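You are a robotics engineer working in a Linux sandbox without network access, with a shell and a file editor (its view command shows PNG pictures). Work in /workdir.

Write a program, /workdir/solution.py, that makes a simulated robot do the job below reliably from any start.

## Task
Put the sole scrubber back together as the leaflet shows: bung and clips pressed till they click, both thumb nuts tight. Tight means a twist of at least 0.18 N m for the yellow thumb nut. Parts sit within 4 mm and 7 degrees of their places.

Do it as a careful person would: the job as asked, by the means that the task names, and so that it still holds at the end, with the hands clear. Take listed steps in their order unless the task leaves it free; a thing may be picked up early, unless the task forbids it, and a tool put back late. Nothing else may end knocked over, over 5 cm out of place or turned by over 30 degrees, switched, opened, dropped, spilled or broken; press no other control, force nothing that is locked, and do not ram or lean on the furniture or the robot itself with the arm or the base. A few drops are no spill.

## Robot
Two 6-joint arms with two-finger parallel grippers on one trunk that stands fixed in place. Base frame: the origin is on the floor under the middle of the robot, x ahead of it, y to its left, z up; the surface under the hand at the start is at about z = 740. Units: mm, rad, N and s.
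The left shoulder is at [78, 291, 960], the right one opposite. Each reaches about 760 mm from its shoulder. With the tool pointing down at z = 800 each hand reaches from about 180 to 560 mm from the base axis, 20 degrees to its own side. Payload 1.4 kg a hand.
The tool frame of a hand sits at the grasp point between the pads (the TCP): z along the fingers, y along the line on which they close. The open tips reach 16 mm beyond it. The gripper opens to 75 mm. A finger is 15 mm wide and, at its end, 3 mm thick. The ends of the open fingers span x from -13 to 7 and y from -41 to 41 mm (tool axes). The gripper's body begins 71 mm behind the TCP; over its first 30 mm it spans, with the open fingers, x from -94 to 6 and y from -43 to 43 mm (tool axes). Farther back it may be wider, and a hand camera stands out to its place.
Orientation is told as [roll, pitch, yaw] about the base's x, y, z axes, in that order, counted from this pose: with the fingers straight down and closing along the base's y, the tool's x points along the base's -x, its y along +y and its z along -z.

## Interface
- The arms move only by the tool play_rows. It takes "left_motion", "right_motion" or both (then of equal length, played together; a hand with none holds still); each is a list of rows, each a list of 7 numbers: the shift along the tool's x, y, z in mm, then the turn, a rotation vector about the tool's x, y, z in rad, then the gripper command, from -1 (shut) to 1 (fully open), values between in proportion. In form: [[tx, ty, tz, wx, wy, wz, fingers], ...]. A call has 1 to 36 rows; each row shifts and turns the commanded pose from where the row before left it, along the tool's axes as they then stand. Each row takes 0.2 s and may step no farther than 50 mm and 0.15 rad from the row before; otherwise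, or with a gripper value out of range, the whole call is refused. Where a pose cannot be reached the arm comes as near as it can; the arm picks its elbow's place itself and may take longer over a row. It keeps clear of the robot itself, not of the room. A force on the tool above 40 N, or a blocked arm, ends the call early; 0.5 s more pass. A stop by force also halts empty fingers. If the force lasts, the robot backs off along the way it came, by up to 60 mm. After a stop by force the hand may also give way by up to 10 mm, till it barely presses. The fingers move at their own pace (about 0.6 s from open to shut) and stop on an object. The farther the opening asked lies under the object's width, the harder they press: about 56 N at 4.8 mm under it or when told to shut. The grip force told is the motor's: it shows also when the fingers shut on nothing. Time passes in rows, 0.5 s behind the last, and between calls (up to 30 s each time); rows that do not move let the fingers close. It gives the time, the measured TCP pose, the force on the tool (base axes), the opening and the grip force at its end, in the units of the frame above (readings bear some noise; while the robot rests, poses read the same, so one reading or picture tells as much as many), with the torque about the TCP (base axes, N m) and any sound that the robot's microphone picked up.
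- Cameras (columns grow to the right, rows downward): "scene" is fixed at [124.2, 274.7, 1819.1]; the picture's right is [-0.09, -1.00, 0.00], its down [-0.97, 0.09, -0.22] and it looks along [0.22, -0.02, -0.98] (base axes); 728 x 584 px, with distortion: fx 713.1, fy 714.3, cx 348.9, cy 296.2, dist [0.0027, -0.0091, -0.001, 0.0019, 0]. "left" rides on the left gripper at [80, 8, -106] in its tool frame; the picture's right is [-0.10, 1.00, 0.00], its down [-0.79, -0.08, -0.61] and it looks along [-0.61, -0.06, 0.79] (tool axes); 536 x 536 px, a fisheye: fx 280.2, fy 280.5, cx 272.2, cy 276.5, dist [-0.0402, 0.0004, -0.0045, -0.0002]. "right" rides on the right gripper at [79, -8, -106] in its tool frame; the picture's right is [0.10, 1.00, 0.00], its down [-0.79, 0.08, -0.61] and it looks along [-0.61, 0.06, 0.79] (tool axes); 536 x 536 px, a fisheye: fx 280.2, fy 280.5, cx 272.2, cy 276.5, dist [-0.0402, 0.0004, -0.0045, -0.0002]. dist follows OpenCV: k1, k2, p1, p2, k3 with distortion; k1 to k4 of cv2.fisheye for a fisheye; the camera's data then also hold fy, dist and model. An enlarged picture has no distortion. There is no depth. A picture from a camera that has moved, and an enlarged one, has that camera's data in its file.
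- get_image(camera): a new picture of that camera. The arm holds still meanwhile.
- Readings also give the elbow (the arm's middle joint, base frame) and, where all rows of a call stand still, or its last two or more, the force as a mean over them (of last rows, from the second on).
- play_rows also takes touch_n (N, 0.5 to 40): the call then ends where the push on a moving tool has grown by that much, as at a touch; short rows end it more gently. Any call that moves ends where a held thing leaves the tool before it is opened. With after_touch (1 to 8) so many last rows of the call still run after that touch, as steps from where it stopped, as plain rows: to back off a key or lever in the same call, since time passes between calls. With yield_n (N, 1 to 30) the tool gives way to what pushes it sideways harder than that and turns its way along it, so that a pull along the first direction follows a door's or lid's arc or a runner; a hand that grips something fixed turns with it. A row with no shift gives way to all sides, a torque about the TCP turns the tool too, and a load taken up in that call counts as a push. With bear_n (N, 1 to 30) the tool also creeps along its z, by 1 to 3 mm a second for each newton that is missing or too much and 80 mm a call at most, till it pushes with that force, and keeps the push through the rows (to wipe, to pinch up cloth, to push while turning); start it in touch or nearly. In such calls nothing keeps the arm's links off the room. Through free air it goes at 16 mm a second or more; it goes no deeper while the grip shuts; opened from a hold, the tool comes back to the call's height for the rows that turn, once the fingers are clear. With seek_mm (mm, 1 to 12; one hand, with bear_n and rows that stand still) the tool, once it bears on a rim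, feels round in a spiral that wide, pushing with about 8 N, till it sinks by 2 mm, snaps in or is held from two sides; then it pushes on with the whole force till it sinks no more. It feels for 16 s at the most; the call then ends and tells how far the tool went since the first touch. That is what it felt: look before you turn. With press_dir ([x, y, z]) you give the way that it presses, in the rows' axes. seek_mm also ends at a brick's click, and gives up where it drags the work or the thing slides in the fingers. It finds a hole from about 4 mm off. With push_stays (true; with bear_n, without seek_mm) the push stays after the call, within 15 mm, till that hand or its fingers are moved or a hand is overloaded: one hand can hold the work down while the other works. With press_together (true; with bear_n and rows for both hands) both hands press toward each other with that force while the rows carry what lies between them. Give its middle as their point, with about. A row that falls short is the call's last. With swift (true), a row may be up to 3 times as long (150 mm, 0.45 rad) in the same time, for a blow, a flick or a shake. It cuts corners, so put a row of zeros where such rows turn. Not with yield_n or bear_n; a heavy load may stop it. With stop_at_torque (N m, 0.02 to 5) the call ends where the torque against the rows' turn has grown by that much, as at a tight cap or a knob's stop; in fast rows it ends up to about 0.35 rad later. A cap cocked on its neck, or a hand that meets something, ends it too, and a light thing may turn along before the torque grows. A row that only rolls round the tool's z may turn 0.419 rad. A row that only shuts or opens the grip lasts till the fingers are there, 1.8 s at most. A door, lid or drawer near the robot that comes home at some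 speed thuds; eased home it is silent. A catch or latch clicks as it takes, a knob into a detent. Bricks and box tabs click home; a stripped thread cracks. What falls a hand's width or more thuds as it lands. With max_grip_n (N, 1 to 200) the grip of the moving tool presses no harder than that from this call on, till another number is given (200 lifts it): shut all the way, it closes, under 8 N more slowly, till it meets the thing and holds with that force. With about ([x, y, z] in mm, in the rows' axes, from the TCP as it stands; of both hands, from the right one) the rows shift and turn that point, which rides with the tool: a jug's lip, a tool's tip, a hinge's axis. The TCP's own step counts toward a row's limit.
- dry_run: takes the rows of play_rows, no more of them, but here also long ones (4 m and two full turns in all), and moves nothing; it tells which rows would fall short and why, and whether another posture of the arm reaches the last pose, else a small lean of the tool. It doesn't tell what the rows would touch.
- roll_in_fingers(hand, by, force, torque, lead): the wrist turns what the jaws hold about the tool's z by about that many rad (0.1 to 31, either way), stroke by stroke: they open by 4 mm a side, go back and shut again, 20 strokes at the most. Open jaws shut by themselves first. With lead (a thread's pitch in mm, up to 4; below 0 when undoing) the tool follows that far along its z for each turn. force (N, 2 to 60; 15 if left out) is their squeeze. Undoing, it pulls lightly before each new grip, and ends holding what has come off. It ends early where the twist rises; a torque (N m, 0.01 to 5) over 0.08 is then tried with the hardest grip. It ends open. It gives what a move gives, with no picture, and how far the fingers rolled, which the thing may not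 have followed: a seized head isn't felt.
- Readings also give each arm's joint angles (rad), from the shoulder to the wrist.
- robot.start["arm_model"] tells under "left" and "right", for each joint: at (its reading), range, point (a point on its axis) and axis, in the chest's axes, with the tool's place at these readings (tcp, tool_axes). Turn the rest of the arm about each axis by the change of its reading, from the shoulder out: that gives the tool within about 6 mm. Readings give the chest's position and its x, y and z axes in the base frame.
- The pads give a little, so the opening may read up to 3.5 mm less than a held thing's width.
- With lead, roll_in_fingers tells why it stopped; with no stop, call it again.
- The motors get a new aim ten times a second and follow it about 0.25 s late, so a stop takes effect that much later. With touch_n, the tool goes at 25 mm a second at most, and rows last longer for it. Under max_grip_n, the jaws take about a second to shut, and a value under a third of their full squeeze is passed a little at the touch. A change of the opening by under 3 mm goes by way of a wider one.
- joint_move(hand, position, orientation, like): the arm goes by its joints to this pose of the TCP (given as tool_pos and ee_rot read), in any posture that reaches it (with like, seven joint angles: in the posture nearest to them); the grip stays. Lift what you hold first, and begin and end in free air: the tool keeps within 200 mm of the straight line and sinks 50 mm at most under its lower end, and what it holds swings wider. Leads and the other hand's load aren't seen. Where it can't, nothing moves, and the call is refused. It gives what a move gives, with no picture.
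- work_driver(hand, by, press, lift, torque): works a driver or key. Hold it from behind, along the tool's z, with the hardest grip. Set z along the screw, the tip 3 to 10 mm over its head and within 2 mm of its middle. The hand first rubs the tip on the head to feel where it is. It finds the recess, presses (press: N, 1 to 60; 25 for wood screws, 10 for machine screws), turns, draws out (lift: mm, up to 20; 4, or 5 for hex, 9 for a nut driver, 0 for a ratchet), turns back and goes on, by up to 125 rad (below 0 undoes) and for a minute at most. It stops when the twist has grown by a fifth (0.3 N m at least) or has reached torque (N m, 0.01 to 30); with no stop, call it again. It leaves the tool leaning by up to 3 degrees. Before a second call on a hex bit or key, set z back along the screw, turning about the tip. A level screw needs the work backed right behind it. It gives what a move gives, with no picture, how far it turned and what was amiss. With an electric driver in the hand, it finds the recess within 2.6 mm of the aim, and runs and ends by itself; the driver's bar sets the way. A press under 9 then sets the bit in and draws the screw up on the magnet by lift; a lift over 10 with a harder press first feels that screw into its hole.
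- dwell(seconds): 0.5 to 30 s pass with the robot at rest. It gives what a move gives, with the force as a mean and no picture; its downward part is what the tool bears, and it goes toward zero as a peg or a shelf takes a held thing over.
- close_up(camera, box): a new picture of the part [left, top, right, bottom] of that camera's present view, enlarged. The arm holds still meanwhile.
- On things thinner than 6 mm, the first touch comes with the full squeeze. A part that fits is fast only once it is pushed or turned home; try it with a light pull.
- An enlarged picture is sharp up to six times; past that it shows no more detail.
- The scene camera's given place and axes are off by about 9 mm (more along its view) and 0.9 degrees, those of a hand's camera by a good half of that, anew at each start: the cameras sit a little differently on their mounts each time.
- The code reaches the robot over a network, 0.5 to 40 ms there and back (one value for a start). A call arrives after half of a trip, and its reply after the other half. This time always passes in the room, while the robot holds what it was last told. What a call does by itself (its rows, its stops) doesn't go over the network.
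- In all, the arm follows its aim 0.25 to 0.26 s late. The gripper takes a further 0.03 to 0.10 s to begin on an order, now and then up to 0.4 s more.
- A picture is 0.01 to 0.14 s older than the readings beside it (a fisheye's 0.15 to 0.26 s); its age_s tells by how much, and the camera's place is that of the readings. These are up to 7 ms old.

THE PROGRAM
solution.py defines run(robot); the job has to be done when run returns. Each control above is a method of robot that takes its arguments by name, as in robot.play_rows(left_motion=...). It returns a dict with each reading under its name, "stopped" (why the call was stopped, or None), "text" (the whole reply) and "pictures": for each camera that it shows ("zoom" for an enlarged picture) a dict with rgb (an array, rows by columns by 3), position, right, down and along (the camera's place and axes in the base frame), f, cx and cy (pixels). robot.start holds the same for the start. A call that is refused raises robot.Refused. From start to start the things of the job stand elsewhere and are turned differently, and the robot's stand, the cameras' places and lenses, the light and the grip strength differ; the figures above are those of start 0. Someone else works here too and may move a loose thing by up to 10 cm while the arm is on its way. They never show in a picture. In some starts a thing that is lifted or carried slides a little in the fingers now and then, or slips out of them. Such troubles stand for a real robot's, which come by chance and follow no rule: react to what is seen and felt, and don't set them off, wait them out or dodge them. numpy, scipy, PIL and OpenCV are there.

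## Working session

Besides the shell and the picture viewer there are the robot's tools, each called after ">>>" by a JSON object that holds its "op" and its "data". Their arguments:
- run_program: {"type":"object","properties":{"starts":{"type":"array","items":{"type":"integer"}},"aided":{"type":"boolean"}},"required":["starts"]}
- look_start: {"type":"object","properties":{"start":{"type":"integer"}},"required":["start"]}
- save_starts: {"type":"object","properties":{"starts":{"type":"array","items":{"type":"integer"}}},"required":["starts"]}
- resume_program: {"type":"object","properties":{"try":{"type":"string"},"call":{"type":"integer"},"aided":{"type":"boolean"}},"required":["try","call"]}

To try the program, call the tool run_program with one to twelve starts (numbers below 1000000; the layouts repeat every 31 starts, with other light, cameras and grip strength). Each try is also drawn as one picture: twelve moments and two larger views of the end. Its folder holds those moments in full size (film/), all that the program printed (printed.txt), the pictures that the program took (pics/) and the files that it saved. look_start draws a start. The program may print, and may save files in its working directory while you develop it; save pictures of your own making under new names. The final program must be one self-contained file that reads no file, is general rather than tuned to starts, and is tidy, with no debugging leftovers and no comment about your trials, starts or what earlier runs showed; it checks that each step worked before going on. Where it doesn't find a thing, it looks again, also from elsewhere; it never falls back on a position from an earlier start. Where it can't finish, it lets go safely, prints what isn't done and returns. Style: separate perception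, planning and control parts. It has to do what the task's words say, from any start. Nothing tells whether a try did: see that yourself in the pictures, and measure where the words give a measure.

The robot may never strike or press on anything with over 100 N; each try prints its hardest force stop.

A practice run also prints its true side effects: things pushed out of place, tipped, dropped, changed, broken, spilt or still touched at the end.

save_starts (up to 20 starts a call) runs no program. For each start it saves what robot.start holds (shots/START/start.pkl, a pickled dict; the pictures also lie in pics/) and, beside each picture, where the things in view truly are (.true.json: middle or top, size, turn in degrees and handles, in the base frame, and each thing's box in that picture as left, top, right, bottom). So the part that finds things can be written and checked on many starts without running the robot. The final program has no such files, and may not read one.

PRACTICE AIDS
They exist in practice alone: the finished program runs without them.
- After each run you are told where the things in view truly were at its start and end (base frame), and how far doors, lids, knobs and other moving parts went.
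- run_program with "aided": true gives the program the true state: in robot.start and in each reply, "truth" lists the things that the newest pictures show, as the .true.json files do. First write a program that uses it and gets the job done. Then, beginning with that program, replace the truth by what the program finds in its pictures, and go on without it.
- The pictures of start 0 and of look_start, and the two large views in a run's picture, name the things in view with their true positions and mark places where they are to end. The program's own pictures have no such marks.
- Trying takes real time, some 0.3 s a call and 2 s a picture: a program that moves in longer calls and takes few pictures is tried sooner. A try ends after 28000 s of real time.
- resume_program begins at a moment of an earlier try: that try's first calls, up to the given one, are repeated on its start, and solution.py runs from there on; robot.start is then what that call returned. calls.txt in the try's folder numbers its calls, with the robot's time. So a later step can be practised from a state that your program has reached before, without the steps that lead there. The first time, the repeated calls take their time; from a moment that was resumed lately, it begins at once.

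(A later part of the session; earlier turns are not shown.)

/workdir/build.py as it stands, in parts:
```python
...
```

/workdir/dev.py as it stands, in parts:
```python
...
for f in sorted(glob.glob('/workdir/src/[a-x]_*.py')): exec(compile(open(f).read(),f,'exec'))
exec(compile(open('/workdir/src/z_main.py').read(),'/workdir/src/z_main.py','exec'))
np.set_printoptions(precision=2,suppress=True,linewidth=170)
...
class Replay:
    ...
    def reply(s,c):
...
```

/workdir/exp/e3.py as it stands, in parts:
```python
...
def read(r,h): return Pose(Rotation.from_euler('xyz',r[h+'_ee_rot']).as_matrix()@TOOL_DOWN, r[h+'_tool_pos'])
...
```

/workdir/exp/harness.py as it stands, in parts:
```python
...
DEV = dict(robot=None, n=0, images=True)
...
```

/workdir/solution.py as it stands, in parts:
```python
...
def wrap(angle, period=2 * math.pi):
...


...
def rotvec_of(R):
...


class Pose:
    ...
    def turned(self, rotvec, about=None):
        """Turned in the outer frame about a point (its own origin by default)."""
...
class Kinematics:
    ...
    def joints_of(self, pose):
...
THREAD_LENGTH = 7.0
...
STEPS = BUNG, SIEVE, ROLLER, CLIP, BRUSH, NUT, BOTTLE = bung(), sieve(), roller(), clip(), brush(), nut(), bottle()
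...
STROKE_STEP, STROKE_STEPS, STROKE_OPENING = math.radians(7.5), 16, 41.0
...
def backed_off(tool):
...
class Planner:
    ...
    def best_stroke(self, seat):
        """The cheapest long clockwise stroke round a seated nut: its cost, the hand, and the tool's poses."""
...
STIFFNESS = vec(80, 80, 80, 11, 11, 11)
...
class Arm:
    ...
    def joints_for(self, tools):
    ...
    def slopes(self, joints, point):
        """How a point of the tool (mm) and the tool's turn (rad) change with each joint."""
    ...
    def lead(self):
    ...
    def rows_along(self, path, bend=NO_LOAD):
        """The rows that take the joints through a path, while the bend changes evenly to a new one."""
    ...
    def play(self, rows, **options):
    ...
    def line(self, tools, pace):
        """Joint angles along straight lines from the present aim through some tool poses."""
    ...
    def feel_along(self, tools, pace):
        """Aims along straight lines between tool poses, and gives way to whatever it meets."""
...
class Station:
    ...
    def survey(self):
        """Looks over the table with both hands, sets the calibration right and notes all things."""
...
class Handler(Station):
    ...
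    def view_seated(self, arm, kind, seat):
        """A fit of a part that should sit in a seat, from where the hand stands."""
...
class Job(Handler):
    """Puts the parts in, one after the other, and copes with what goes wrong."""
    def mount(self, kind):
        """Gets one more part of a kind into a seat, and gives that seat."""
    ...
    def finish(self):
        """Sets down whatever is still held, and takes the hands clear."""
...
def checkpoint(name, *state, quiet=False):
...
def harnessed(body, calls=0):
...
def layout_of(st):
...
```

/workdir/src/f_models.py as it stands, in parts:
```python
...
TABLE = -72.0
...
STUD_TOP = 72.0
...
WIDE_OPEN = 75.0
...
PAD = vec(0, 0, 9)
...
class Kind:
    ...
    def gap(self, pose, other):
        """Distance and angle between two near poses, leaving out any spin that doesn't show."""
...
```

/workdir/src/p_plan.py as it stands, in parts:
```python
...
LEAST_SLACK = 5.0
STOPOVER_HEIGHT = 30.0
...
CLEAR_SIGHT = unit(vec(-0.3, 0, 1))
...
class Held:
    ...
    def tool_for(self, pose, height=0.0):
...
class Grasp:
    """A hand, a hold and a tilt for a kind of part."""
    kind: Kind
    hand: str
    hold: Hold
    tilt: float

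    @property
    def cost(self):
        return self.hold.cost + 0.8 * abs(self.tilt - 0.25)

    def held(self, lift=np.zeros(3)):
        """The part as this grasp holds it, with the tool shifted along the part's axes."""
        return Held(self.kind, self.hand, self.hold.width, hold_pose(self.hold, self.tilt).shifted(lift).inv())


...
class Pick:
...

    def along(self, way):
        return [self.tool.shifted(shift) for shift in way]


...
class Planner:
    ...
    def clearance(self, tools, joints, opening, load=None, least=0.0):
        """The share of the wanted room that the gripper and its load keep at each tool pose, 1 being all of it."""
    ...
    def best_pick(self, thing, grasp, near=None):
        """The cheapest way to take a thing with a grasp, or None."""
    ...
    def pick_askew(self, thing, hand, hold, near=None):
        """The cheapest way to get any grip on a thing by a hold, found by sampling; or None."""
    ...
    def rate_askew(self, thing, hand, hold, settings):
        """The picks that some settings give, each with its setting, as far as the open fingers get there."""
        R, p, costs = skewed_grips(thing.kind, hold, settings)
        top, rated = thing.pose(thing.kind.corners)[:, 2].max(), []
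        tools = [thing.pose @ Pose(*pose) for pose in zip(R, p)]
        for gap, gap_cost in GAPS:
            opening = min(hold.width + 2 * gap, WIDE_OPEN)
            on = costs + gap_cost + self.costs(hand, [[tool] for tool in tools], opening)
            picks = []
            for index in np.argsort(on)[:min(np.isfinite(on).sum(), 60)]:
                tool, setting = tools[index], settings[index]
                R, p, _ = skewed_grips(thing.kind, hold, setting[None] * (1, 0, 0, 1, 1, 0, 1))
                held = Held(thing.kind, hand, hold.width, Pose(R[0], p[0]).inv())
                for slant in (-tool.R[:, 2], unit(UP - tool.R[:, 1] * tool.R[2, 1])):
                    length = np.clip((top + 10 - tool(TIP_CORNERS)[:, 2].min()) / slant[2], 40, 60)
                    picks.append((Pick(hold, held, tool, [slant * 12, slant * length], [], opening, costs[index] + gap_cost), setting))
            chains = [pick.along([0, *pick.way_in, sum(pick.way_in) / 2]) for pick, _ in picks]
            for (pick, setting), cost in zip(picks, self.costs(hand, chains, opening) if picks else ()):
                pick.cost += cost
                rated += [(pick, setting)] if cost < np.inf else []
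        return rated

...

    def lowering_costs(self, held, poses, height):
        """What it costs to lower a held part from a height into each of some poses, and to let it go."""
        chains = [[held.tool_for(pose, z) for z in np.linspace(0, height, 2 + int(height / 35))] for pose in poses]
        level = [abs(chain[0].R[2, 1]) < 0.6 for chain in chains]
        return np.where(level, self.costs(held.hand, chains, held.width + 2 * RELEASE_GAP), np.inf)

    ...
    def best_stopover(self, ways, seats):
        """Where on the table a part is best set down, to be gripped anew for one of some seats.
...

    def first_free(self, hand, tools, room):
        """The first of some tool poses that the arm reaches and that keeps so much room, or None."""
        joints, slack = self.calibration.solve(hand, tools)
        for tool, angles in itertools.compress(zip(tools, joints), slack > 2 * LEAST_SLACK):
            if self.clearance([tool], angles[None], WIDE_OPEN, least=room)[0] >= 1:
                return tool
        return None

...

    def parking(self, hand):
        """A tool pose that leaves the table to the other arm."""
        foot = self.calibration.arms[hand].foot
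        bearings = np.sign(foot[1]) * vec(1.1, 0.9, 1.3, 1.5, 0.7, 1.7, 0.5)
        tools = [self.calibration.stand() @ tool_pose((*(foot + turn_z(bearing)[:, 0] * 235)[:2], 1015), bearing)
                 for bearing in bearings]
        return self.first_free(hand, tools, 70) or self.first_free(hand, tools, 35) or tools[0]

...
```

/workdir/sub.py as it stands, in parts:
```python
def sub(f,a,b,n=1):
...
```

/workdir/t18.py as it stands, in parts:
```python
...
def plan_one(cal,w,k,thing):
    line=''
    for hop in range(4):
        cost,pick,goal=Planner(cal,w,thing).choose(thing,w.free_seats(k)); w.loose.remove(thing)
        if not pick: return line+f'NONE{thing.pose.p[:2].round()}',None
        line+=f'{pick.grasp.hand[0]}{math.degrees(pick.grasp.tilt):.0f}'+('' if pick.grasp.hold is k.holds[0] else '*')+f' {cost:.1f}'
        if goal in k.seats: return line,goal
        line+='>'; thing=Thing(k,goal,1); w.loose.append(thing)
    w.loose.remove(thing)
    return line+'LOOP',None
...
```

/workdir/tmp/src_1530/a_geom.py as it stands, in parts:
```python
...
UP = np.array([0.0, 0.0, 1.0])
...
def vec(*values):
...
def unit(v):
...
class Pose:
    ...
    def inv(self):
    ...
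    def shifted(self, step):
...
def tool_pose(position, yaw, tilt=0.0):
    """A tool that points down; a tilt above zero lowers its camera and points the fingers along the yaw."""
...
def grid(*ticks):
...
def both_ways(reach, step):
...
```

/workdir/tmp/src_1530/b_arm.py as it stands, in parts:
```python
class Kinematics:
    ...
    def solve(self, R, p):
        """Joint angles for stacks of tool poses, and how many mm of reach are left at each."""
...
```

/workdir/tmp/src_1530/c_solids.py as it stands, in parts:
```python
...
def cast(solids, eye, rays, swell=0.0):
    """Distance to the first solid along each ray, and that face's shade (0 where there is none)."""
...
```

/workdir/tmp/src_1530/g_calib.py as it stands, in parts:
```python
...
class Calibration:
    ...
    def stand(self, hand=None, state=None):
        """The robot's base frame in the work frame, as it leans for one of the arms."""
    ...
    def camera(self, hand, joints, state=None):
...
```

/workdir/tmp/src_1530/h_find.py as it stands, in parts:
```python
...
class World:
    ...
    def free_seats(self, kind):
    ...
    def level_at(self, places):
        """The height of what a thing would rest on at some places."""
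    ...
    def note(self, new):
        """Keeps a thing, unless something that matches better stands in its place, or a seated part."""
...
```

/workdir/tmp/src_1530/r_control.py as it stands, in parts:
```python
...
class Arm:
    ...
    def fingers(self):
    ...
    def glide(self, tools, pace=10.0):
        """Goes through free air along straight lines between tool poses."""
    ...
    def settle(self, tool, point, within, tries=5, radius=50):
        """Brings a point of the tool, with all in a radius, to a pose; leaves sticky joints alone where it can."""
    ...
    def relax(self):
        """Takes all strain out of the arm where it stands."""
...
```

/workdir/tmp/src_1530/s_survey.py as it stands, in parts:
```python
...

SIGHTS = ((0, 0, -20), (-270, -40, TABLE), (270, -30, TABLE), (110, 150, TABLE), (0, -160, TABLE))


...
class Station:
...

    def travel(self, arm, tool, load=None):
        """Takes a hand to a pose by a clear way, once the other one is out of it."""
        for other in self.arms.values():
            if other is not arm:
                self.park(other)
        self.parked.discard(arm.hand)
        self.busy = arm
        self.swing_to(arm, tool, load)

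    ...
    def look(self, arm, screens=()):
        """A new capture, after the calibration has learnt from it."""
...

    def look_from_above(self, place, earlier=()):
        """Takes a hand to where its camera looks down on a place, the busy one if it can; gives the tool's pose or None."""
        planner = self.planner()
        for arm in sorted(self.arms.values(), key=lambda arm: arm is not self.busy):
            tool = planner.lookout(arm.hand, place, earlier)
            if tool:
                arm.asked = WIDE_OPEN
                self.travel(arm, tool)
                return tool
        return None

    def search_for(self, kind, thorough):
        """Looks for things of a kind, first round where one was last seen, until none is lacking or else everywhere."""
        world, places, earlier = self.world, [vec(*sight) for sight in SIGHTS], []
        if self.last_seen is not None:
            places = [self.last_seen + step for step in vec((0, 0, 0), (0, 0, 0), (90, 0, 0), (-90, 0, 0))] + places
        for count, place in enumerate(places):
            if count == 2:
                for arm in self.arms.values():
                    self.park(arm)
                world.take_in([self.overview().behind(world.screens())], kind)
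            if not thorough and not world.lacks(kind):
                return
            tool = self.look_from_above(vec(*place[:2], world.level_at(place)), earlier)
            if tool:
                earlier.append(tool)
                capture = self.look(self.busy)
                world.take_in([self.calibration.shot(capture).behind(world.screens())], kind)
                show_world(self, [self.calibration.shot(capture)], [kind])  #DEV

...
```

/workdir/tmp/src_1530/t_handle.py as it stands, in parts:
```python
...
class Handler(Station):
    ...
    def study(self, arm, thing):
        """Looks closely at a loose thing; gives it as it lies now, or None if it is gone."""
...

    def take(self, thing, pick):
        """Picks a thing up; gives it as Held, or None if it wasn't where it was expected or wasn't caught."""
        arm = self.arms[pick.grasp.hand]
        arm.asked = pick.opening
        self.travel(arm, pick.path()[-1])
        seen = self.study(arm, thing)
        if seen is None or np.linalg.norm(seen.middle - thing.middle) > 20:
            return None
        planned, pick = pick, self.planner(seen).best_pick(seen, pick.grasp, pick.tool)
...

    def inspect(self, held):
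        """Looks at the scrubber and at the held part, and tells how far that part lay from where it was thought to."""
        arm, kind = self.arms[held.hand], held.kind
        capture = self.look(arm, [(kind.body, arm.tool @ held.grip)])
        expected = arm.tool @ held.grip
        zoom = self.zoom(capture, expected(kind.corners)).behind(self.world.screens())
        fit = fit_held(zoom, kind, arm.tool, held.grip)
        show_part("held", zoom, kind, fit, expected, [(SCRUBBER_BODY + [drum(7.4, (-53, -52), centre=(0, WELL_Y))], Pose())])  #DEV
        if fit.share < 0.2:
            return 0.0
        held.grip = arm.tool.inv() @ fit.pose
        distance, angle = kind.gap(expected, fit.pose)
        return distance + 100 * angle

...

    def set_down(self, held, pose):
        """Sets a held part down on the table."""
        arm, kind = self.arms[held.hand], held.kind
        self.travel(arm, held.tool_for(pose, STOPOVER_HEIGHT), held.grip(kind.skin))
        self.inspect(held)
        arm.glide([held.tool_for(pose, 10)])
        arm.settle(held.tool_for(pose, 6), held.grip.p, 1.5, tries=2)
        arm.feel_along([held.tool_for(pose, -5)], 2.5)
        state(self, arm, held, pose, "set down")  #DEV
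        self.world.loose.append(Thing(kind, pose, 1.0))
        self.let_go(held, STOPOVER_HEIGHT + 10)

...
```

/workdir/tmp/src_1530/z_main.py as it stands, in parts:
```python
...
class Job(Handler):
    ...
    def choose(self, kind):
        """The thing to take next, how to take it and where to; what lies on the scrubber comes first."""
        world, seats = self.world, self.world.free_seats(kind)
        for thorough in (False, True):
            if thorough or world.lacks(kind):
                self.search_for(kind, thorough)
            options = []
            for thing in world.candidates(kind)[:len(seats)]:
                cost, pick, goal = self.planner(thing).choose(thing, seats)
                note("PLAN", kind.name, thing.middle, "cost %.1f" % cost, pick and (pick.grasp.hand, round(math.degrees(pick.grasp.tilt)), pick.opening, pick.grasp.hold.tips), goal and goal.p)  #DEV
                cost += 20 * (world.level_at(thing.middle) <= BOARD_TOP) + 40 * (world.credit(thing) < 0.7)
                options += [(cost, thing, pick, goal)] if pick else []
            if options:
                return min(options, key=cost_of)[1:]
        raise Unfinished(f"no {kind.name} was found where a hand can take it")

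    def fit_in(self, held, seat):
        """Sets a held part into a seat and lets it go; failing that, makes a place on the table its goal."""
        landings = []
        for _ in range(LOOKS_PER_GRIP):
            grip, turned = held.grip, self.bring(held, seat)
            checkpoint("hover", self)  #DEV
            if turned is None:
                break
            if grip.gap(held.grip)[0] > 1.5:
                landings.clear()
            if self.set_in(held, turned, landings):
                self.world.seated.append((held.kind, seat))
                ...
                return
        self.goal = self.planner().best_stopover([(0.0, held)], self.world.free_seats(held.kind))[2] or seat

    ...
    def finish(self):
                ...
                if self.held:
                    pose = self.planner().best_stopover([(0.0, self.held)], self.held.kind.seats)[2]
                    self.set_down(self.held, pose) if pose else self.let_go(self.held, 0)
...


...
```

```bash
cd /workdir && cat > tmp/e1.py <<'EOF'
from sub import sub
P='src/p_plan.py'; T='src/t_handle.py'; Z='src/z_main.py'; S='src/s_survey.py'
sub(P,"setting[None] * (1, 0, 0, 1, 1, 0, 1))","setting[None] * (0, 0, 0, 1, 1, 0, 1))")
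sub(P,'''    def lowering_costs(self''','''    def pick_again(self, thing, pick):
        """A pick like an earlier one for a thing whose place is now known better, or None."""
        if pick.askew:
            return self.pick_askew(thing, pick.held.hand, pick.grasp, pick.tool)
        return self.best_pick(thing, pick.grasp, pick.tool)

    def lowering_costs(self''')
old=open(P).read()
a=old.index('    def first_free('); b=old.index('    def parking(')
new='''    def first_free(self, hand, tools, room, sights=()):
        """The first of some tool poses that the arm reaches, that keeps so much room and that shows some points; or None."""
        joints, slack = self.calibration.solve(hand, tools)
        for tool, angles in itertools.compress(zip(tools, joints), slack > 2 * LEAST_SLACK):
            if all(self.in_sight(hand, tool, sights)) and self.clearance([tool], angles[None], WIDE_OPEN, least=room)[0] >= 1:
                return tool
        return None

    def in_sight(self, hand, tool, points):
        """Which of some points no obstacle hides from a hand's camera."""
        eye = tool(self.calibration.mounts[hand].p)
        spokes = np.reshape(points, (-1, 3)) - eye
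        return cast(self.solids if len(spokes) else (), eye, unit(spokes))[0] > np.linalg.norm(spokes, axis=1) - 2

    def lookout(self, hand, target, earlier=(), sights=()):
        """A tool pose whose camera looks down on a target and sees some points, unlike some earlier ones; or None."""
        toward = target - self.calibration.stand()(self.calibration.arms[hand].foot)
        bearing, options = math.atan2(toward[1], toward[0]), []
        for swing, tilt, distance, aside in grid(both_ways(2, 0.4), np.arange(-0.45, 0.7, 0.18), range(245, 520, 45), (0, 0.3)):
            tool = tool_pose(np.zeros(3), bearing + swing, tilt)
            tool = tool.shifted(target - tool(self.calibration.mounts[hand].p + distance * unit(CLEAR_SIGHT + (aside, 0, 0))))
            cost = abs(distance - 280) / 250 + abs(tilt + 0.1) + 0.2 * abs(swing) + 2 * aside
            cost += sum(max(1.5 - np.linalg.norm(other.p - tool.p) / 100, 0) for other in earlier)
            if tool.p[2] > STUD_TOP + 45:
                options.append((cost, tool))
        return self.first_free(hand, [tool for _, tool in sorted(options, key=cost_of)], 45, sights)

'''
open(P,'w').write(old[:a]+new+old[b:])

sub(S,'''    def look_from_above(self, place, earlier=()):
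        """Takes a hand to where its camera looks down on a place, the busy one if it can; gives the tool's pose or None."""
        planner = self.planner()
        for arm in sorted(self.arms.values(), key=lambda arm: arm is not self.busy):
            tool = planner.lookout(arm.hand, place, earlier)
''','''    def look_from_above(self, place, earlier=(), thing=None):
        """Takes a hand, if possible the busy one, to where it looks down on a place and a thing; gives its pose or None."""
        planner, arms = self.planner(thing), sorted(self.arms.values(), key=lambda arm: arm is not self.busy)
        for sights, arm in itertools.product(([place], [place + 15 * UP], []), arms):
            tool = planner.lookout(arm.hand, place, earlier, sights)
''')
sub(S,"SIGHTS = ((0, 0, -20), (-270, -40, TABLE), (270, -30, TABLE), (110, 150, TABLE), (0, -160, TABLE))",
      "SIGHTS = ((0, 0, -20), (-270, -40, TABLE), (270, -30, TABLE), (110, 150, TABLE), (0, -160, TABLE))\nBLIND_SPOT = vec(0, 125, TABLE)")
sub(S,"world, places, earlier = self.world, [vec(*sight) for sight in SIGHTS], []","world, places, earlier = self.world, [BLIND_SPOT, *np.array(SIGHTS, float)], []")
sub(S,"tool = self.look_from_above(vec(*place[:2], world.level_at(place)), earlier)","tool = self.look_from_above(vec(*place[:2], world.level_at(place) + 8), earlier)")

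old=open(T).read()
a=old.index('    def take('); b=old.index('    def inspect(')
new='''    def approach(self, thing, pick):
        """Takes a hand up to a thing and looks at it; gives the thing and the pick as they are now, or None for either."""
        arm, planner = self.arms[pick.held.hand], self.planner(thing)
        hidden = planner.in_sight(arm.hand, pick.start, thing.pose(thing.kind.skin)).mean() < 0.6
        if hidden:
            self.look_from_above(thing.middle, thing=thing)
        else:
            self.travel(arm, pick.start, opening=pick.opening)
        seen = self.study(self.busy, thing)
        if seen is None or np.linalg.norm(seen.middle - thing.middle) > 20:
            return seen, None
        planned, pick = pick, self.planner(seen).pick_again(seen, pick)
        if pick and (hidden or pick.start.gap(planned.start)[1] > 0.3):
            self.travel(arm, pick.start, opening=pick.opening)
            self.look(arm)
        return seen, pick

    def take(self, thing, pick):
        """Picks a thing up; gives it as Held, or None if it wasn't where it was expected or wasn't caught."""
        thing, pick = self.approach(thing, pick)
        if not pick:
            return None
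        arm, (near, far) = self.arms[pick.held.hand], pick.along(pick.way_in)
        arm.asked = pick.opening
        arm.glide([far, near])
        arm.settle(near, PAD, 1.2, tries=2)
        arm.glide([pick.tool], 5)
        arm.settle(pick.tool, PAD, 1.2, tries=2)
        note("at part", pick.tool.inv()(arm.tool.p), np.degrees(pick.tool.gap(arm.tool)[1]).round(2))  #DEV
        grip = arm.tool.inv() @ pick.tool @ pick.held.grip
        if pick.tool.gap(arm.tool)[0] < 4:
            arm.grip(0)
            note("gripped", arm.opening, "of", pick.held.width, pick.tool.inv()(arm.tool.p), arm.reply[arm.hand + "_grasp_force"])  #DEV
        if not -5 < arm.opening - pick.held.width < 2:
            arm.grip(pick.opening)
            arm.relax()
            arm.glide([near, far])
            return None
        self.world.loose.remove(thing)
        self.held = dataclasses.replace(pick.held, grip=grip.shifted((0, -grip(thing.kind.middle)[1], 0)))
        arm.relax()
        arm.glide(pick.along(pick.way_out))
        return self.held

'''
open(T,'w').write(old[:a]+new+old[b:])
sub(P,'''    def along(self, way):''','''    @property
    def start(self):
        return self.tool.shifted(self.way_in[-1])

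    def along(self, way):''')
sub(S,'''    def travel(self, arm, tool, load=None):
        """Takes a hand to a pose by a clear way, once the other one is out of it."""
''','''    def travel(self, arm, tool, load=None, opening=None):
        """Takes a hand to a pose by a clear way, once the other one is out of it."""
        arm.asked = opening or arm.asked
''')
sub(S,'''                arm.asked = WIDE_OPEN
                self.travel(arm, tool)
''','''                self.travel(arm, tool, opening=WIDE_OPEN)
''')
sub(T,'''    def set_down(self, held, pose):
        """Sets a held part down on the table."""
        arm, kind = self.arms[held.hand], held.kind
        self.travel(arm, held.tool_for(pose, STOPOVER_HEIGHT), held.grip(kind.skin))
        self.inspect(held)
''','''    def stopover_for(self, held):
        return self.planner().best_stopover([(0.0, held)], self.world.free_seats(held.kind))[2]

    def set_down(self, held, pose):
        """Sets a held part down on the table, in another pose if it turns out to lie differently in the fingers."""
        arm, kind = self.arms[held.hand], held.kind
        self.travel(arm, held.tool_for(pose, STOPOVER_HEIGHT), held.grip(kind.skin))
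        if self.inspect(held) > 12:
            pose = self.stopover_for(held) or pose
            self.travel(arm, held.tool_for(pose, STOPOVER_HEIGHT), held.grip(kind.skin))
            self.inspect(held)
''')
sub(Z,"self.goal = self.planner().best_stopover([(0.0, held)], self.world.free_seats(held.kind))[2] or seat","self.goal = self.stopover_for(held) or seat")
sub(Z,"pose = self.planner().best_stopover([(0.0, self.held)], self.held.kind.seats)[2]","pose = self.stopover_for(self.held)")
sub(Z,"pick and (pick.grasp.hand, round(math.degrees(pick.grasp.tilt)), pick.opening, pick.grasp.hold.tips)","pick and (pick.held.hand, 'askew' if pick.askew else round(math.degrees(pick.grasp.tilt)), pick.opening, pick.held.width)")
sub('t18.py',"line+=f'{pick.grasp.hand[0]}{math.degrees(pick.grasp.tilt):.0f}'+('' if pick.grasp.hold is k.holds[0] else '*')+f' {cost:.1f}'",
 "line+=pick.held.hand[0]+('~' if pick.askew else f'{math.degrees(pick.grasp.tilt):.0f}'+('' if pick.grasp.hold is k.holds[0] else '*'))+f' {cost:.1f}'")
EOF
PYTHONPATH=. python3 tmp/e1.py && timeout 550 ./pl.sh 0 1 2 6 8 9 10 14
```

```text
 0 bu l15 0.1|si l15 0.1|br l15 0.2|cl l15 0.2|cl r30* 3.1>l15 0.1|br l22 0.1|br l30 1.0|nu l15 0.0 Sl17 0.1|nu l22 0.1 Sl17 0.3|bo r22 0.1| 3
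 1 bu l15 0.2|si l7 0.2|br l15 0.2|cl r15 0.1|cl r-7 3.5>r15 0.1|br r15 0.0|br l22 2.1|nu l15 1.4 Sl17 0.1|nu r38 0.4 Sr17 0.1|bo r15 0.0| 7
 2 bu l15 0.1|si l15 0.1|br l15 0.2|cl l7 0.2|cl l45 0.6|br l15 0.0|br l22 0.2|nu l7 0.2 Sl17 0.1|nu l38 0.3 Sl17 0.1|bo l15 0.0| 2
 6 bu l15 0.1|si l15 0.0|br l22 1.1|cl l15 0.2|cl l38 1.8|br l22 1.1|br l15 0.0|nu l15 0.1 Sl17 0.1|nu -- Sl17 0.1|bo l15 0.0| 2
 8 bu l45 2.3>l15 0.1|si l15 0.1|br l15 0.2|cl l-30 1.0|cl r15 0.1|br r22 0.2|br r45 0.5|nu l22 0.2 Sl17 0.5|nu r22 0.1 Sr17 0.3|bo r60* 1.1| 4
 9 bu l15 0.1|si l15 0.1|br l15 0.2|cl r15 0.7|cl l30* 1.8>l15 0.2|br r22 0.1|br l38 0.3|nu l0 0.4 Sl17 0.1|nu r15 0.0 Sr17 0.2|bo r60 0.7| 3
10 bu l15 0.1|si l15 0.0|br l15 2.8|cl l22 0.3|cl l15 0.1|br r45 0.4|br r60 4.9>l30 0.2|nu l38 0.3 Sl17 0.4|nu r38 0.3 Sr16 1.1|bo r15 0.0| 17
14 bu l15 0.1|si l15 0.1|br l15 0.2|cl l15 0.2|cl r22 0.3|br r45 0.4|br l30 0.2|nu r45 1.3 Sr16 0.8|nu r15 1.3>l30 0.2 Sl17 0.6|bo r15 0.0| 4
```

```bash
cd /workdir && cat > exp/m7.py <<'EOF'


def nut_truth(st, seat):
    S = st.calibration.stand()
    near = [t for t in DEV.get("truth", []) if "nut" in t["name"] and np.linalg.norm(S(vec(*t["centre"]))[:2] - seat.p[:2]) < 15]
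    return (near[0]["yaw"], near[0]["foot_top_z"][0] - 812, near[0]["tilt"], near[0]["centre"][2]) if near else None


def log_stroke(st, arm, tool, seat, tag):
    K = arm.slopes(arm.joints, PAD)
    tau = STIFFNESS * (arm.kinematics.joints_of(arm.command) - arm.lead() - arm.joints)
    along = np.linalg.solve(K, vec(0, 0, 0, 0, 0, -1))
    F, M = vec(*arm.reply[arm.hand + "_force"]), vec(*arm.reply[arm.hand + "_moment"])
    note("  ", tag, nut_truth(st, seat), "lag %.1f" % np.degrees(rotvec_of(arm.tool.R @ tool.R.T))[2], "off", (arm.tool(PAD) - tool(PAD)).round(1), "work %.2f" % (tau @ along), "F", F.round(), "Mz", M[2],
         "open", arm.opening, "grip", arm.reply[arm.hand + "_grasp_force"], arm.sounds)
    arm.sounds.clear()


def tighten(self, seat, grip=10, press=0, stop=None, destroy=False):
    home = seat.shifted(-THREAD_LENGTH * UP)
    cost, hand, level = self.planner().best_stroke(home)
    arm = self.arms[hand]
    note("STROKES", hand, len(level), round(cost, 1), "tilt", np.degrees(level[0].lean).round(), grip, press, stop)
    self.travel(arm, backed_off(level[0]).shifted(UP * 7), opening=STROKE_OPENING)
    self.look(arm)
    checkpoint("nut", self, seat)
    height, still, last = 5.0, 0, nut_truth(self, seat)
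    arm.glide([level[0].shifted(UP * height)], 5)
    arm.settle(level[0].shifted(UP * height), PAD, 1.2, tries=2)
    log_stroke(self, arm, level[0].shifted(UP * height), seat, "at")
    for n in range(32):
        tools = [tool.shifted(UP * height) for tool in level]
        path = arm.joints_for(tools)
        rows = []
        if n:
            arm.asked = STROKE_OPENING
            back = path[:max(np.argmin(np.abs(path - arm.aim).sum(axis=1)), 1)][::-1]
            rows = arm.still(1) + arm.rows_along(back)
            if stop or n < 3:
                arm.play(rows + arm.still(1))
                log_stroke(self, arm, tools[0], seat, "   back")
                rows = []
        arm.asked = 0
        rows += arm.still(1)
        for q in path[1:]:
            rows += arm.rows_along([q], arm.slopes(q, PAD).T @ vec(0, 0, -press / 1000, 0, 0, 0) / STIFFNESS)
        try:
            arm.play(rows + arm.still(1), max_grip_n=grip, **(dict(stop_at_torque=stop) if stop else {}))
        except Stopped as why:
            note("    stopped after", np.degrees(tools[0].gap(arm.tool)[1]).round(1))
        log_stroke(self, arm, tools[-1], seat, f"stroke {n}")
        if press:
            arm.relax()
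        now = nut_truth(self, seat)
        if now and last and abs(wrap(now[0] - last[0], 360)) < 15 and n > 4:
            still += 1
            if still > 1:
                break
        if now and n == 8 and now[1] > 65.5:
            press += 4
            note("no descent: press", press)
        last = now
        height = max(height - 0.42, 0)
    checkpoint("down", self, seat)
    arm.asked = STROKE_OPENING
    arm.play(arm.still(1) + arm.rows_along(path[:max(np.argmin(np.abs(path - arm.aim).sum(axis=1)), 3)][::-1][:-2]) + arm.still(1))
    start = tools[2]
    log_stroke(self, arm, start, seat, "   back")
    for force, angles in (((20, range(2, 13, 2)), (200, range(2, 31, 2))) if destroy else ()):
        arm.grip(0, force)
        arm.sounds.clear()
        for angle in angles:
            tool = start.turned(-UP * math.radians(angle), home.p)
            arm.feel_along([tool], 3)
            cracked = "crack" in " ".join(arm.sounds)
            log_stroke(self, arm, tool, seat, f"twist {force} {angle}")
            if cracked:
                break
        arm.relax()
        arm.grip(STROKE_OPENING)
        arm.glide([start], 5)
    if not destroy:
        arm.grip(0, 25)
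        try:
            arm.play(arm.rows_along(arm.line([start.turned(-UP * math.radians(15), home.p)], 1.5)) + arm.still(1), stop_at_torque=0.3)
        except Stopped:
            note("    stopped after", np.degrees(start.gap(arm.tool)[1]).round(1))
        log_stroke(self, arm, start.turned(-UP * math.radians(15), home.p), seat, "final")
        arm.relax()
        arm.grip(STROKE_OPENING)
    arm.glide([backed_off(arm.tool)], 8)
    log_stroke(self, arm, start, seat, "away")
    self.view_seated(arm, NUT, home)


plain_run = run
SETTINGS = {16: [(10, 0, None, True), (10, 2, 0.15, True)], 18: [(6, 2, None, True), (20, 0, 0.2, True)],
            29: [(14, 0, None, False), (8, 0, 0.1, False)]}


def body(robot):
    job = Job(robot)
    job.survey()
    settings = SETTINGS.get(layout_of(job))
    remaining = [BRUSH, BRUSH, NUT, NUT] if settings else [kind for kind in STEPS for _ in kind.seats]
    try:
        while remaining:
            checkpoint("step", job, remaining)
            seat = job.mount(remaining[0])
            if remaining[0] is NUT:
                tighten(job, seat, *(settings.pop(0) if settings else ()))
            remaining.pop(0)
    except (Unfinished, Stopped) as trouble:
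        print(f"Stopped early: {trouble}. Not done: {', '.join(kind.name for kind in remaining)}.")
    job.finish()


run = harnessed(body)
EOF
python3 build.py exp/m7.py && python3 -m pyflakes solution.py | head
```

```text
python3.13: No module named pyflakes
```

>>> {"op": "run_program", "data": {"starts": [16,18,29,0,1,2,21], "aided": true}}

```text
start 16: the program ran to its end; ended at 747 s after 307 calls; force stops 0; side effects: none; picture: runs/017_start16/film.png
truly, at the start (base frame, mm): steel sieve middle [288.0, 533.0, 748.0], turned -179.0 degrees; blue roller brush middle [473.0, 645.0, 771.0], turned -84.0 degrees; green soap bottle middle [502.0, 175.0, 782.0], turned 114.0 degrees; black side brush middle [267.0, 229.0, 767.0], turned 89.0 degrees; black side brush middle [525.0, 79.0, 767.0], turned 104.0 degrees; red drain bung middle [393.0, 637.0, 760.0], turned -84.0 degrees; orange axle clip middle [416.0, 511.0, 756.0], turned 154.0 degrees; yellow thumb nut middle [265.0, 320.0, 748.0], turned -2.0 degrees; orange axle clip middle [430.0, 136.0, 753.0], turned 69.0 degrees; yellow thumb nut middle [369.0, 152.0, 748.0], turned 160.0 degrees
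truly, at the end (base frame, mm): steel sieve middle [288.0, 533.0, 748.0], turned -179.0 degrees; blue roller brush middle [473.0, 645.0, 771.0], turned -84.0 degrees; green soap bottle middle [502.0, 175.0, 782.0], turned 114.0 degrees; black side brush middle [470.0, 425.0, 843.0], turned 166.0 degrees; black side brush middle [470.0, 255.0, 843.0], turned 120.0 degrees; red drain bung middle [393.0, 637.0, 760.0], turned -84.0 degrees; orange axle clip middle [416.0, 511.0, 756.0], turned 154.0 degrees; yellow thumb nut middle [470.0, 425.0, 879.0], turned -102.0 degrees; orange axle clip middle [430.0, 136.0, 753.0], turned 69.0 degrees; yellow thumb nut middle [470.0, 255.0, 879.0], turned -154.0 degrees; wooden draining board middle [440.0, 641.0, 748.0], turned -84.0 degrees

start 18: the program ran to its end; ended at 932 s after 404 calls; force stops 0; side effects: none; picture: runs/017_start18/film.png
truly, at the start (base frame, mm): steel sieve middle [394.0, 431.0, 748.0], turned -73.0 degrees; blue roller brush middle [573.0, 315.0, 771.0], turned -90.0 degrees; green soap bottle middle [533.0, -261.0, 782.0], turned -50.0 degrees; black side brush middle [608.0, -177.0, 767.0], turned -118.0 degrees; black side brush middle [420.0, -385.0, 767.0], turned 88.0 degrees; red drain bung middle [492.0, 315.0, 760.0], turned -90.0 degrees; orange axle clip middle [402.0, 43.0, 753.0], turned -20.0 degrees; yellow thumb nut middle [393.0, -103.0, 748.0], turned -125.0 degrees; orange axle clip middle [320.0, 138.0, 753.0], turned -130.0 degrees; yellow thumb nut middle [665.0, -267.0, 748.0], turned 113.0 degrees; wooden draining board middle [540.0, 315.0, 748.0], turned -90.0 degrees
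truly, at the end (base frame, mm): steel sieve middle [480.0, 41.0, 786.0], turned -90.0 degrees; blue roller brush middle [481.0, 40.0, 820.0], turned -90.0 degrees; green soap bottle middle [467.0, -73.0, 854.0], turned -19.0 degrees; black side brush middle [570.0, 125.0, 843.0], turned -88.0 degrees; black side brush middle [570.0, -45.0, 843.0], turned 133.0 degrees; orange axle clip middle [481.0, -26.0, 826.0], turned 90.0 degrees; yellow thumb nut middle [570.0, 125.0, 879.0], turned -160.0 degrees; orange axle clip middle [481.0, 106.0, 826.0], turned 90.0 degrees; yellow thumb nut middle [570.0, -45.0, 879.0], turned 90.0 degrees; left cork footbed middle [435.0, 612.0, 747.0], turned 0.0 degrees

start 29: the program ran to its end; ended at 700 s after 220 calls; force stops 0; side effects: none; picture: runs/017_start29/film.png
truly, at the start (base frame, mm): steel sieve middle [257.0, 320.0, 748.0], turned -162.0 degrees; blue roller brush middle [450.0, 426.0, 771.0], turned 97.0 degrees; green soap bottle middle [386.0, -205.0, 782.0], turned 16.0 degrees; black side brush middle [422.0, -116.0, 767.0], turned -153.0 degrees; black side brush middle [610.0, -147.0, 767.0], turned -41.0 degrees; red drain bung middle [372.0, 398.0, 760.0], turned -83.0 degrees; orange axle clip middle [246.0, -193.0, 753.0], turned 67.0 degrees; yellow thumb nut middle [294.0, 187.0, 748.0], turned -57.0 degrees; orange axle clip middle [259.0, -39.0, 753.0], turned 98.0 degrees; yellow thumb nut middle [390.0, -288.0, 748.0], turned -130.0 degrees
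truly, at the end (base frame, mm): steel sieve middle [257.0, 320.0, 748.0], turned -162.0 degrees; blue roller brush middle [450.0, 426.0, 771.0], turned 97.0 degrees; green soap bottle middle [386.0, -205.0, 782.0], turned 16.0 degrees; black side brush middle [470.0, 5.0, 843.0], turned -144.0 degrees; black side brush middle [470.0, 175.0, 843.0], turned -6.0 degrees; red drain bung middle [372.0, 398.0, 760.0], turned -83.0 degrees; orange axle clip middle [246.0, -193.0, 753.0], turned 67.0 degrees; yellow thumb nut middle [470.0, 175.0, 879.0], turned -36.0 degrees; yellow thumb nut middle [470.0, 5.0, 879.0], turned -121.0 degrees; left cork footbed middle [335.0, 662.0, 747.0], turned 0.0 degrees; wooden draining board middle [420.0, 404.0, 748.0], turned -83.0 degrees; red instep strap middle [475.0, 655.0, 772.0], turned 0.0 degrees; right sandal sole middle [380.0, 775.0, 748.0], turned 0.0 degrees

start 0: the program ran to its end; ended at 965 s after 422 calls; force stops 0; side effects: none; picture: runs/017_start0/film.png
truly, at the start (base frame, mm): steel sieve middle [316.0, 321.0, 748.0], turned -108.0 degrees; blue roller brush middle [517.0, 482.0, 776.0], turned 88.0 degrees; green soap bottle middle [519.0, -65.0, 782.0], turned -65.0 degrees; black side brush middle [613.0, 90.0, 767.0], turned -138.0 degrees; black side brush middle [447.0, -60.0, 767.0], turned -178.0 degrees; red drain bung middle [452.0, 480.0, 760.0], turned -102.0 degrees; orange axle clip middle [360.0, 2.0, 753.0], turned 86.0 degrees; yellow thumb nut middle [303.0, 154.0, 748.0], turned 36.0 degrees; orange axle clip middle [600.0, -27.0, 753.0], turned 126.0 degrees; yellow thumb nut middle [350.0, -79.0, 748.0], turned 87.0 degrees
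truly, at the end (base frame, mm): steel sieve middle [430.0, 190.0, 786.0], turned -90.0 degrees; blue roller brush middle [431.0, 189.0, 820.0], turned -90.0 degrees; green soap bottle middle [418.0, 77.0, 854.0], turned -49.0 degrees; black side brush middle [521.0, 105.0, 843.0], turned 148.0 degrees; black side brush middle [520.0, 275.0, 843.0], turned -129.0 degrees; orange axle clip middle [431.0, 124.0, 826.0], turned 90.0 degrees; yellow thumb nut middle [520.0, 105.0, 879.0], turned 52.0 degrees; orange axle clip middle [431.0, 256.0, 826.0], turned -90.0 degrees; yellow thumb nut middle [520.0, 275.0, 879.0], turned 116.0 degrees; left cork footbed middle [385.0, 762.0, 747.0], turned 0.0 degrees; wooden draining board middle [499.0, 470.0, 748.0], turned -102.0 degrees

start 1: the program ran to its end; ended at 748 s after 491 calls; force stops 13, the hardest at 55 N; side effects: none; picture: runs/017_start1/film.png
truly, at the start (base frame, mm): steel sieve middle [239.0, 344.0, 748.0], turned -10.0 degrees; blue roller brush middle [424.0, 326.0, 771.0], turned 91.0 degrees; green soap bottle middle [453.0, -247.0, 782.0], turned -76.0 degrees; black side brush middle [511.0, -8.0, 767.0], turned -133.0 degrees; black side brush middle [321.0, -264.0, 767.0], turned -139.0 degrees; red drain bung middle [342.0, 315.0, 760.0], turned -90.0 degrees; orange axle clip middle [238.0, -181.0, 753.0], turned -123.0 degrees; yellow thumb nut middle [226.0, 22.0, 748.0], turned -1.0 degrees; orange axle clip middle [389.0, -170.0, 753.0], turned 25.0 degrees; yellow thumb nut middle [241.0, -123.0, 748.0], turned 60.0 degrees; wooden draining board middle [390.0, 315.0, 748.0], turned -90.0 degrees; leaflet middle [557.0, 281.0, 883.0], turned -88.0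 degrees; red instep strap middle [425.0, 605.0, 772.0], turned 0.0 degrees; left cork footbed middle [285.0, 612.0, 747.0], turned 0.0 degrees
truly, at the end (base frame, mm): steel sieve middle [330.0, 41.0, 786.0], turned -90.0 degrees; blue roller brush middle [331.0, 40.0, 820.0], turned -90.0 degrees; green soap bottle middle [453.0, -247.0, 782.0], turned -76.0 degrees; black side brush middle [420.0, 125.0, 843.0], turned -161.0 degrees; black side brush middle [420.0, -45.0, 843.0], turned -49.0 degrees; orange axle clip middle [331.0, -26.0, 827.0], turned -91.0 degrees; yellow thumb nut middle [226.0, 22.0, 748.0], turned -1.0 degrees; orange axle clip middle [331.0, 106.0, 827.0], turned 91.0 degrees; yellow thumb nut middle [241.0, -123.0, 748.0], turned 60.0 degrees; left cork footbed middle [285.0, 612.0, 747.0], turned 0.0 degrees; right sandal sole middle [330.0, 725.0, 748.0], turned 0.0 degrees; wooden draining board middle [390.0, 315.0, 748.0], turned -90.0 degrees; leaflet middle [577.0, 346.0, 883.0], turned -90.0 degrees
Stopped early: the thumb nut would not go into its place. Not done: thumb nut, thumb nut, soap bottle.

start 2: the program ran to its end; ended at 981 s after 440 calls; force stops 0; side effects: none; picture: runs/017_start2/film.png
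truly, at the start (base frame, mm): steel sieve middle [51.0, 537.0, 748.0], turned 114.0 degrees; blue roller brush middle [213.0, 648.0, 771.0], turned -34.0 degrees; green soap bottle middle [510.0, 141.0, 782.0], turned 170.0 degrees; black side brush middle [337.0, 299.0, 767.0], turned 0.0 degrees; black side brush middle [571.0, 353.0, 767.0], turned -115.0 degrees; red drain bung middle [168.0, 580.0, 760.0], turned -34.0 degrees; orange axle clip middle [364.0, 190.0, 753.0], turned 86.0 degrees; yellow thumb nut middle [650.0, 202.0, 748.0], turned 133.0 degrees; orange axle clip middle [476.0, 184.0, 753.0], turned -3.0 degrees; yellow thumb nut middle [479.0, 271.0, 748.0], turned -116.0 degrees; wooden draining board middle [195.0, 620.0, 748.0], turned -34.0 degrees; leaflet middle [315.0, 757.0, 883.0], turned -45.0 degrees
truly, at the end (base frame, mm): steel sieve middle [346.0, 404.0, 786.0], turned 135.0 degrees; blue roller brush middle [347.0, 403.0, 820.0], turned 135.0 degrees; green soap bottle middle [417.0, 314.0, 854.0], turned -160.0 degrees; black side brush middle [471.0, 406.0, 843.0], turned -73.0 degrees; black side brush middle [350.0, 527.0, 843.0], turned -85.0 degrees; orange axle clip middle [394.0, 357.0, 826.0], turned 135.0 degrees; yellow thumb nut middle [470.0, 407.0, 879.0], turned 100.0 degrees; orange axle clip middle [301.0, 450.0, 826.0], turned -45.0 degrees; yellow thumb nut middle [350.0, 527.0, 879.0], turned -81.0 degrees; wooden draining board middle [194.0, 620.0, 748.0], turned -34.0 degrees; leaflet middle [315.0, 757.0, 883.0], turned -45.0 degrees
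solution.py:2479: RuntimeWarning: divide by zero encountered in scalar divide
  P = np.vstack([s.outline(eye, 3 / shot.scale(pose(solids[0].middle)))[0] for s in solids])

start 21: the program ran to its end; ended at 984 s after 434 calls; force stops 0; side effects: none; picture: runs/017_start21/film.png
truly, at the start (base frame, mm): steel sieve middle [252.0, 345.0, 748.0], turned 170.0 degrees; blue roller brush middle [466.0, 418.0, 771.0], turned -99.0 degrees; green soap bottle middle [294.0, -105.0, 782.0], turned 62.0 degrees; black side brush middle [577.0, -28.0, 767.0], turned 35.0 degrees; black side brush middle [422.0, -216.0, 767.0], turned 46.0 degrees; red drain bung middle [386.0, 431.0, 760.0], turned -99.0 degrees; orange axle clip middle [288.0, 132.0, 753.0], turned -11.0 degrees; yellow thumb nut middle [276.0, 28.0, 748.0], turned -115.0 degrees; orange axle clip middle [245.0, 114.0, 753.0], turned 119.0 degrees; yellow thumb nut middle [228.0, -46.0, 748.0], turned -72.0 degrees; wooden draining board middle [433.0, 423.0, 748.0], turned -99.0 degrees; leaflet middle [612.0, 307.0, 883.0], turned -92.0 degrees
truly, at the end (base frame, mm): steel sieve middle [380.0, 141.0, 786.0], turned 90.0 degrees; blue roller brush middle [381.0, 141.0, 820.0], turned 90.0 degrees; green soap bottle middle [367.0, 26.0, 854.0], turned 63.0 degrees; black side brush middle [470.0, 225.0, 843.0], turned 19.0 degrees; black side brush middle [470.0, 55.0, 843.0], turned 79.0 degrees; orange axle clip middle [381.0, 74.0, 826.0], turned -90.0 degrees; yellow thumb nut middle [470.0, 55.0, 879.0], turned -153.0 degrees; orange axle clip middle [381.0, 206.0, 826.0], turned 90.0 degrees; yellow thumb nut middle [470.0, 225.0, 879.0], turned -6.0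 degrees; left cork footbed middle [335.0, 712.0, 747.0], turned 0.0 degrees; wooden draining board middle [432.0, 423.0, 748.0], turned -99.0 degrees; red instep strap middle [475.0, 705.0, 772.0], turned 0.0 degrees
```

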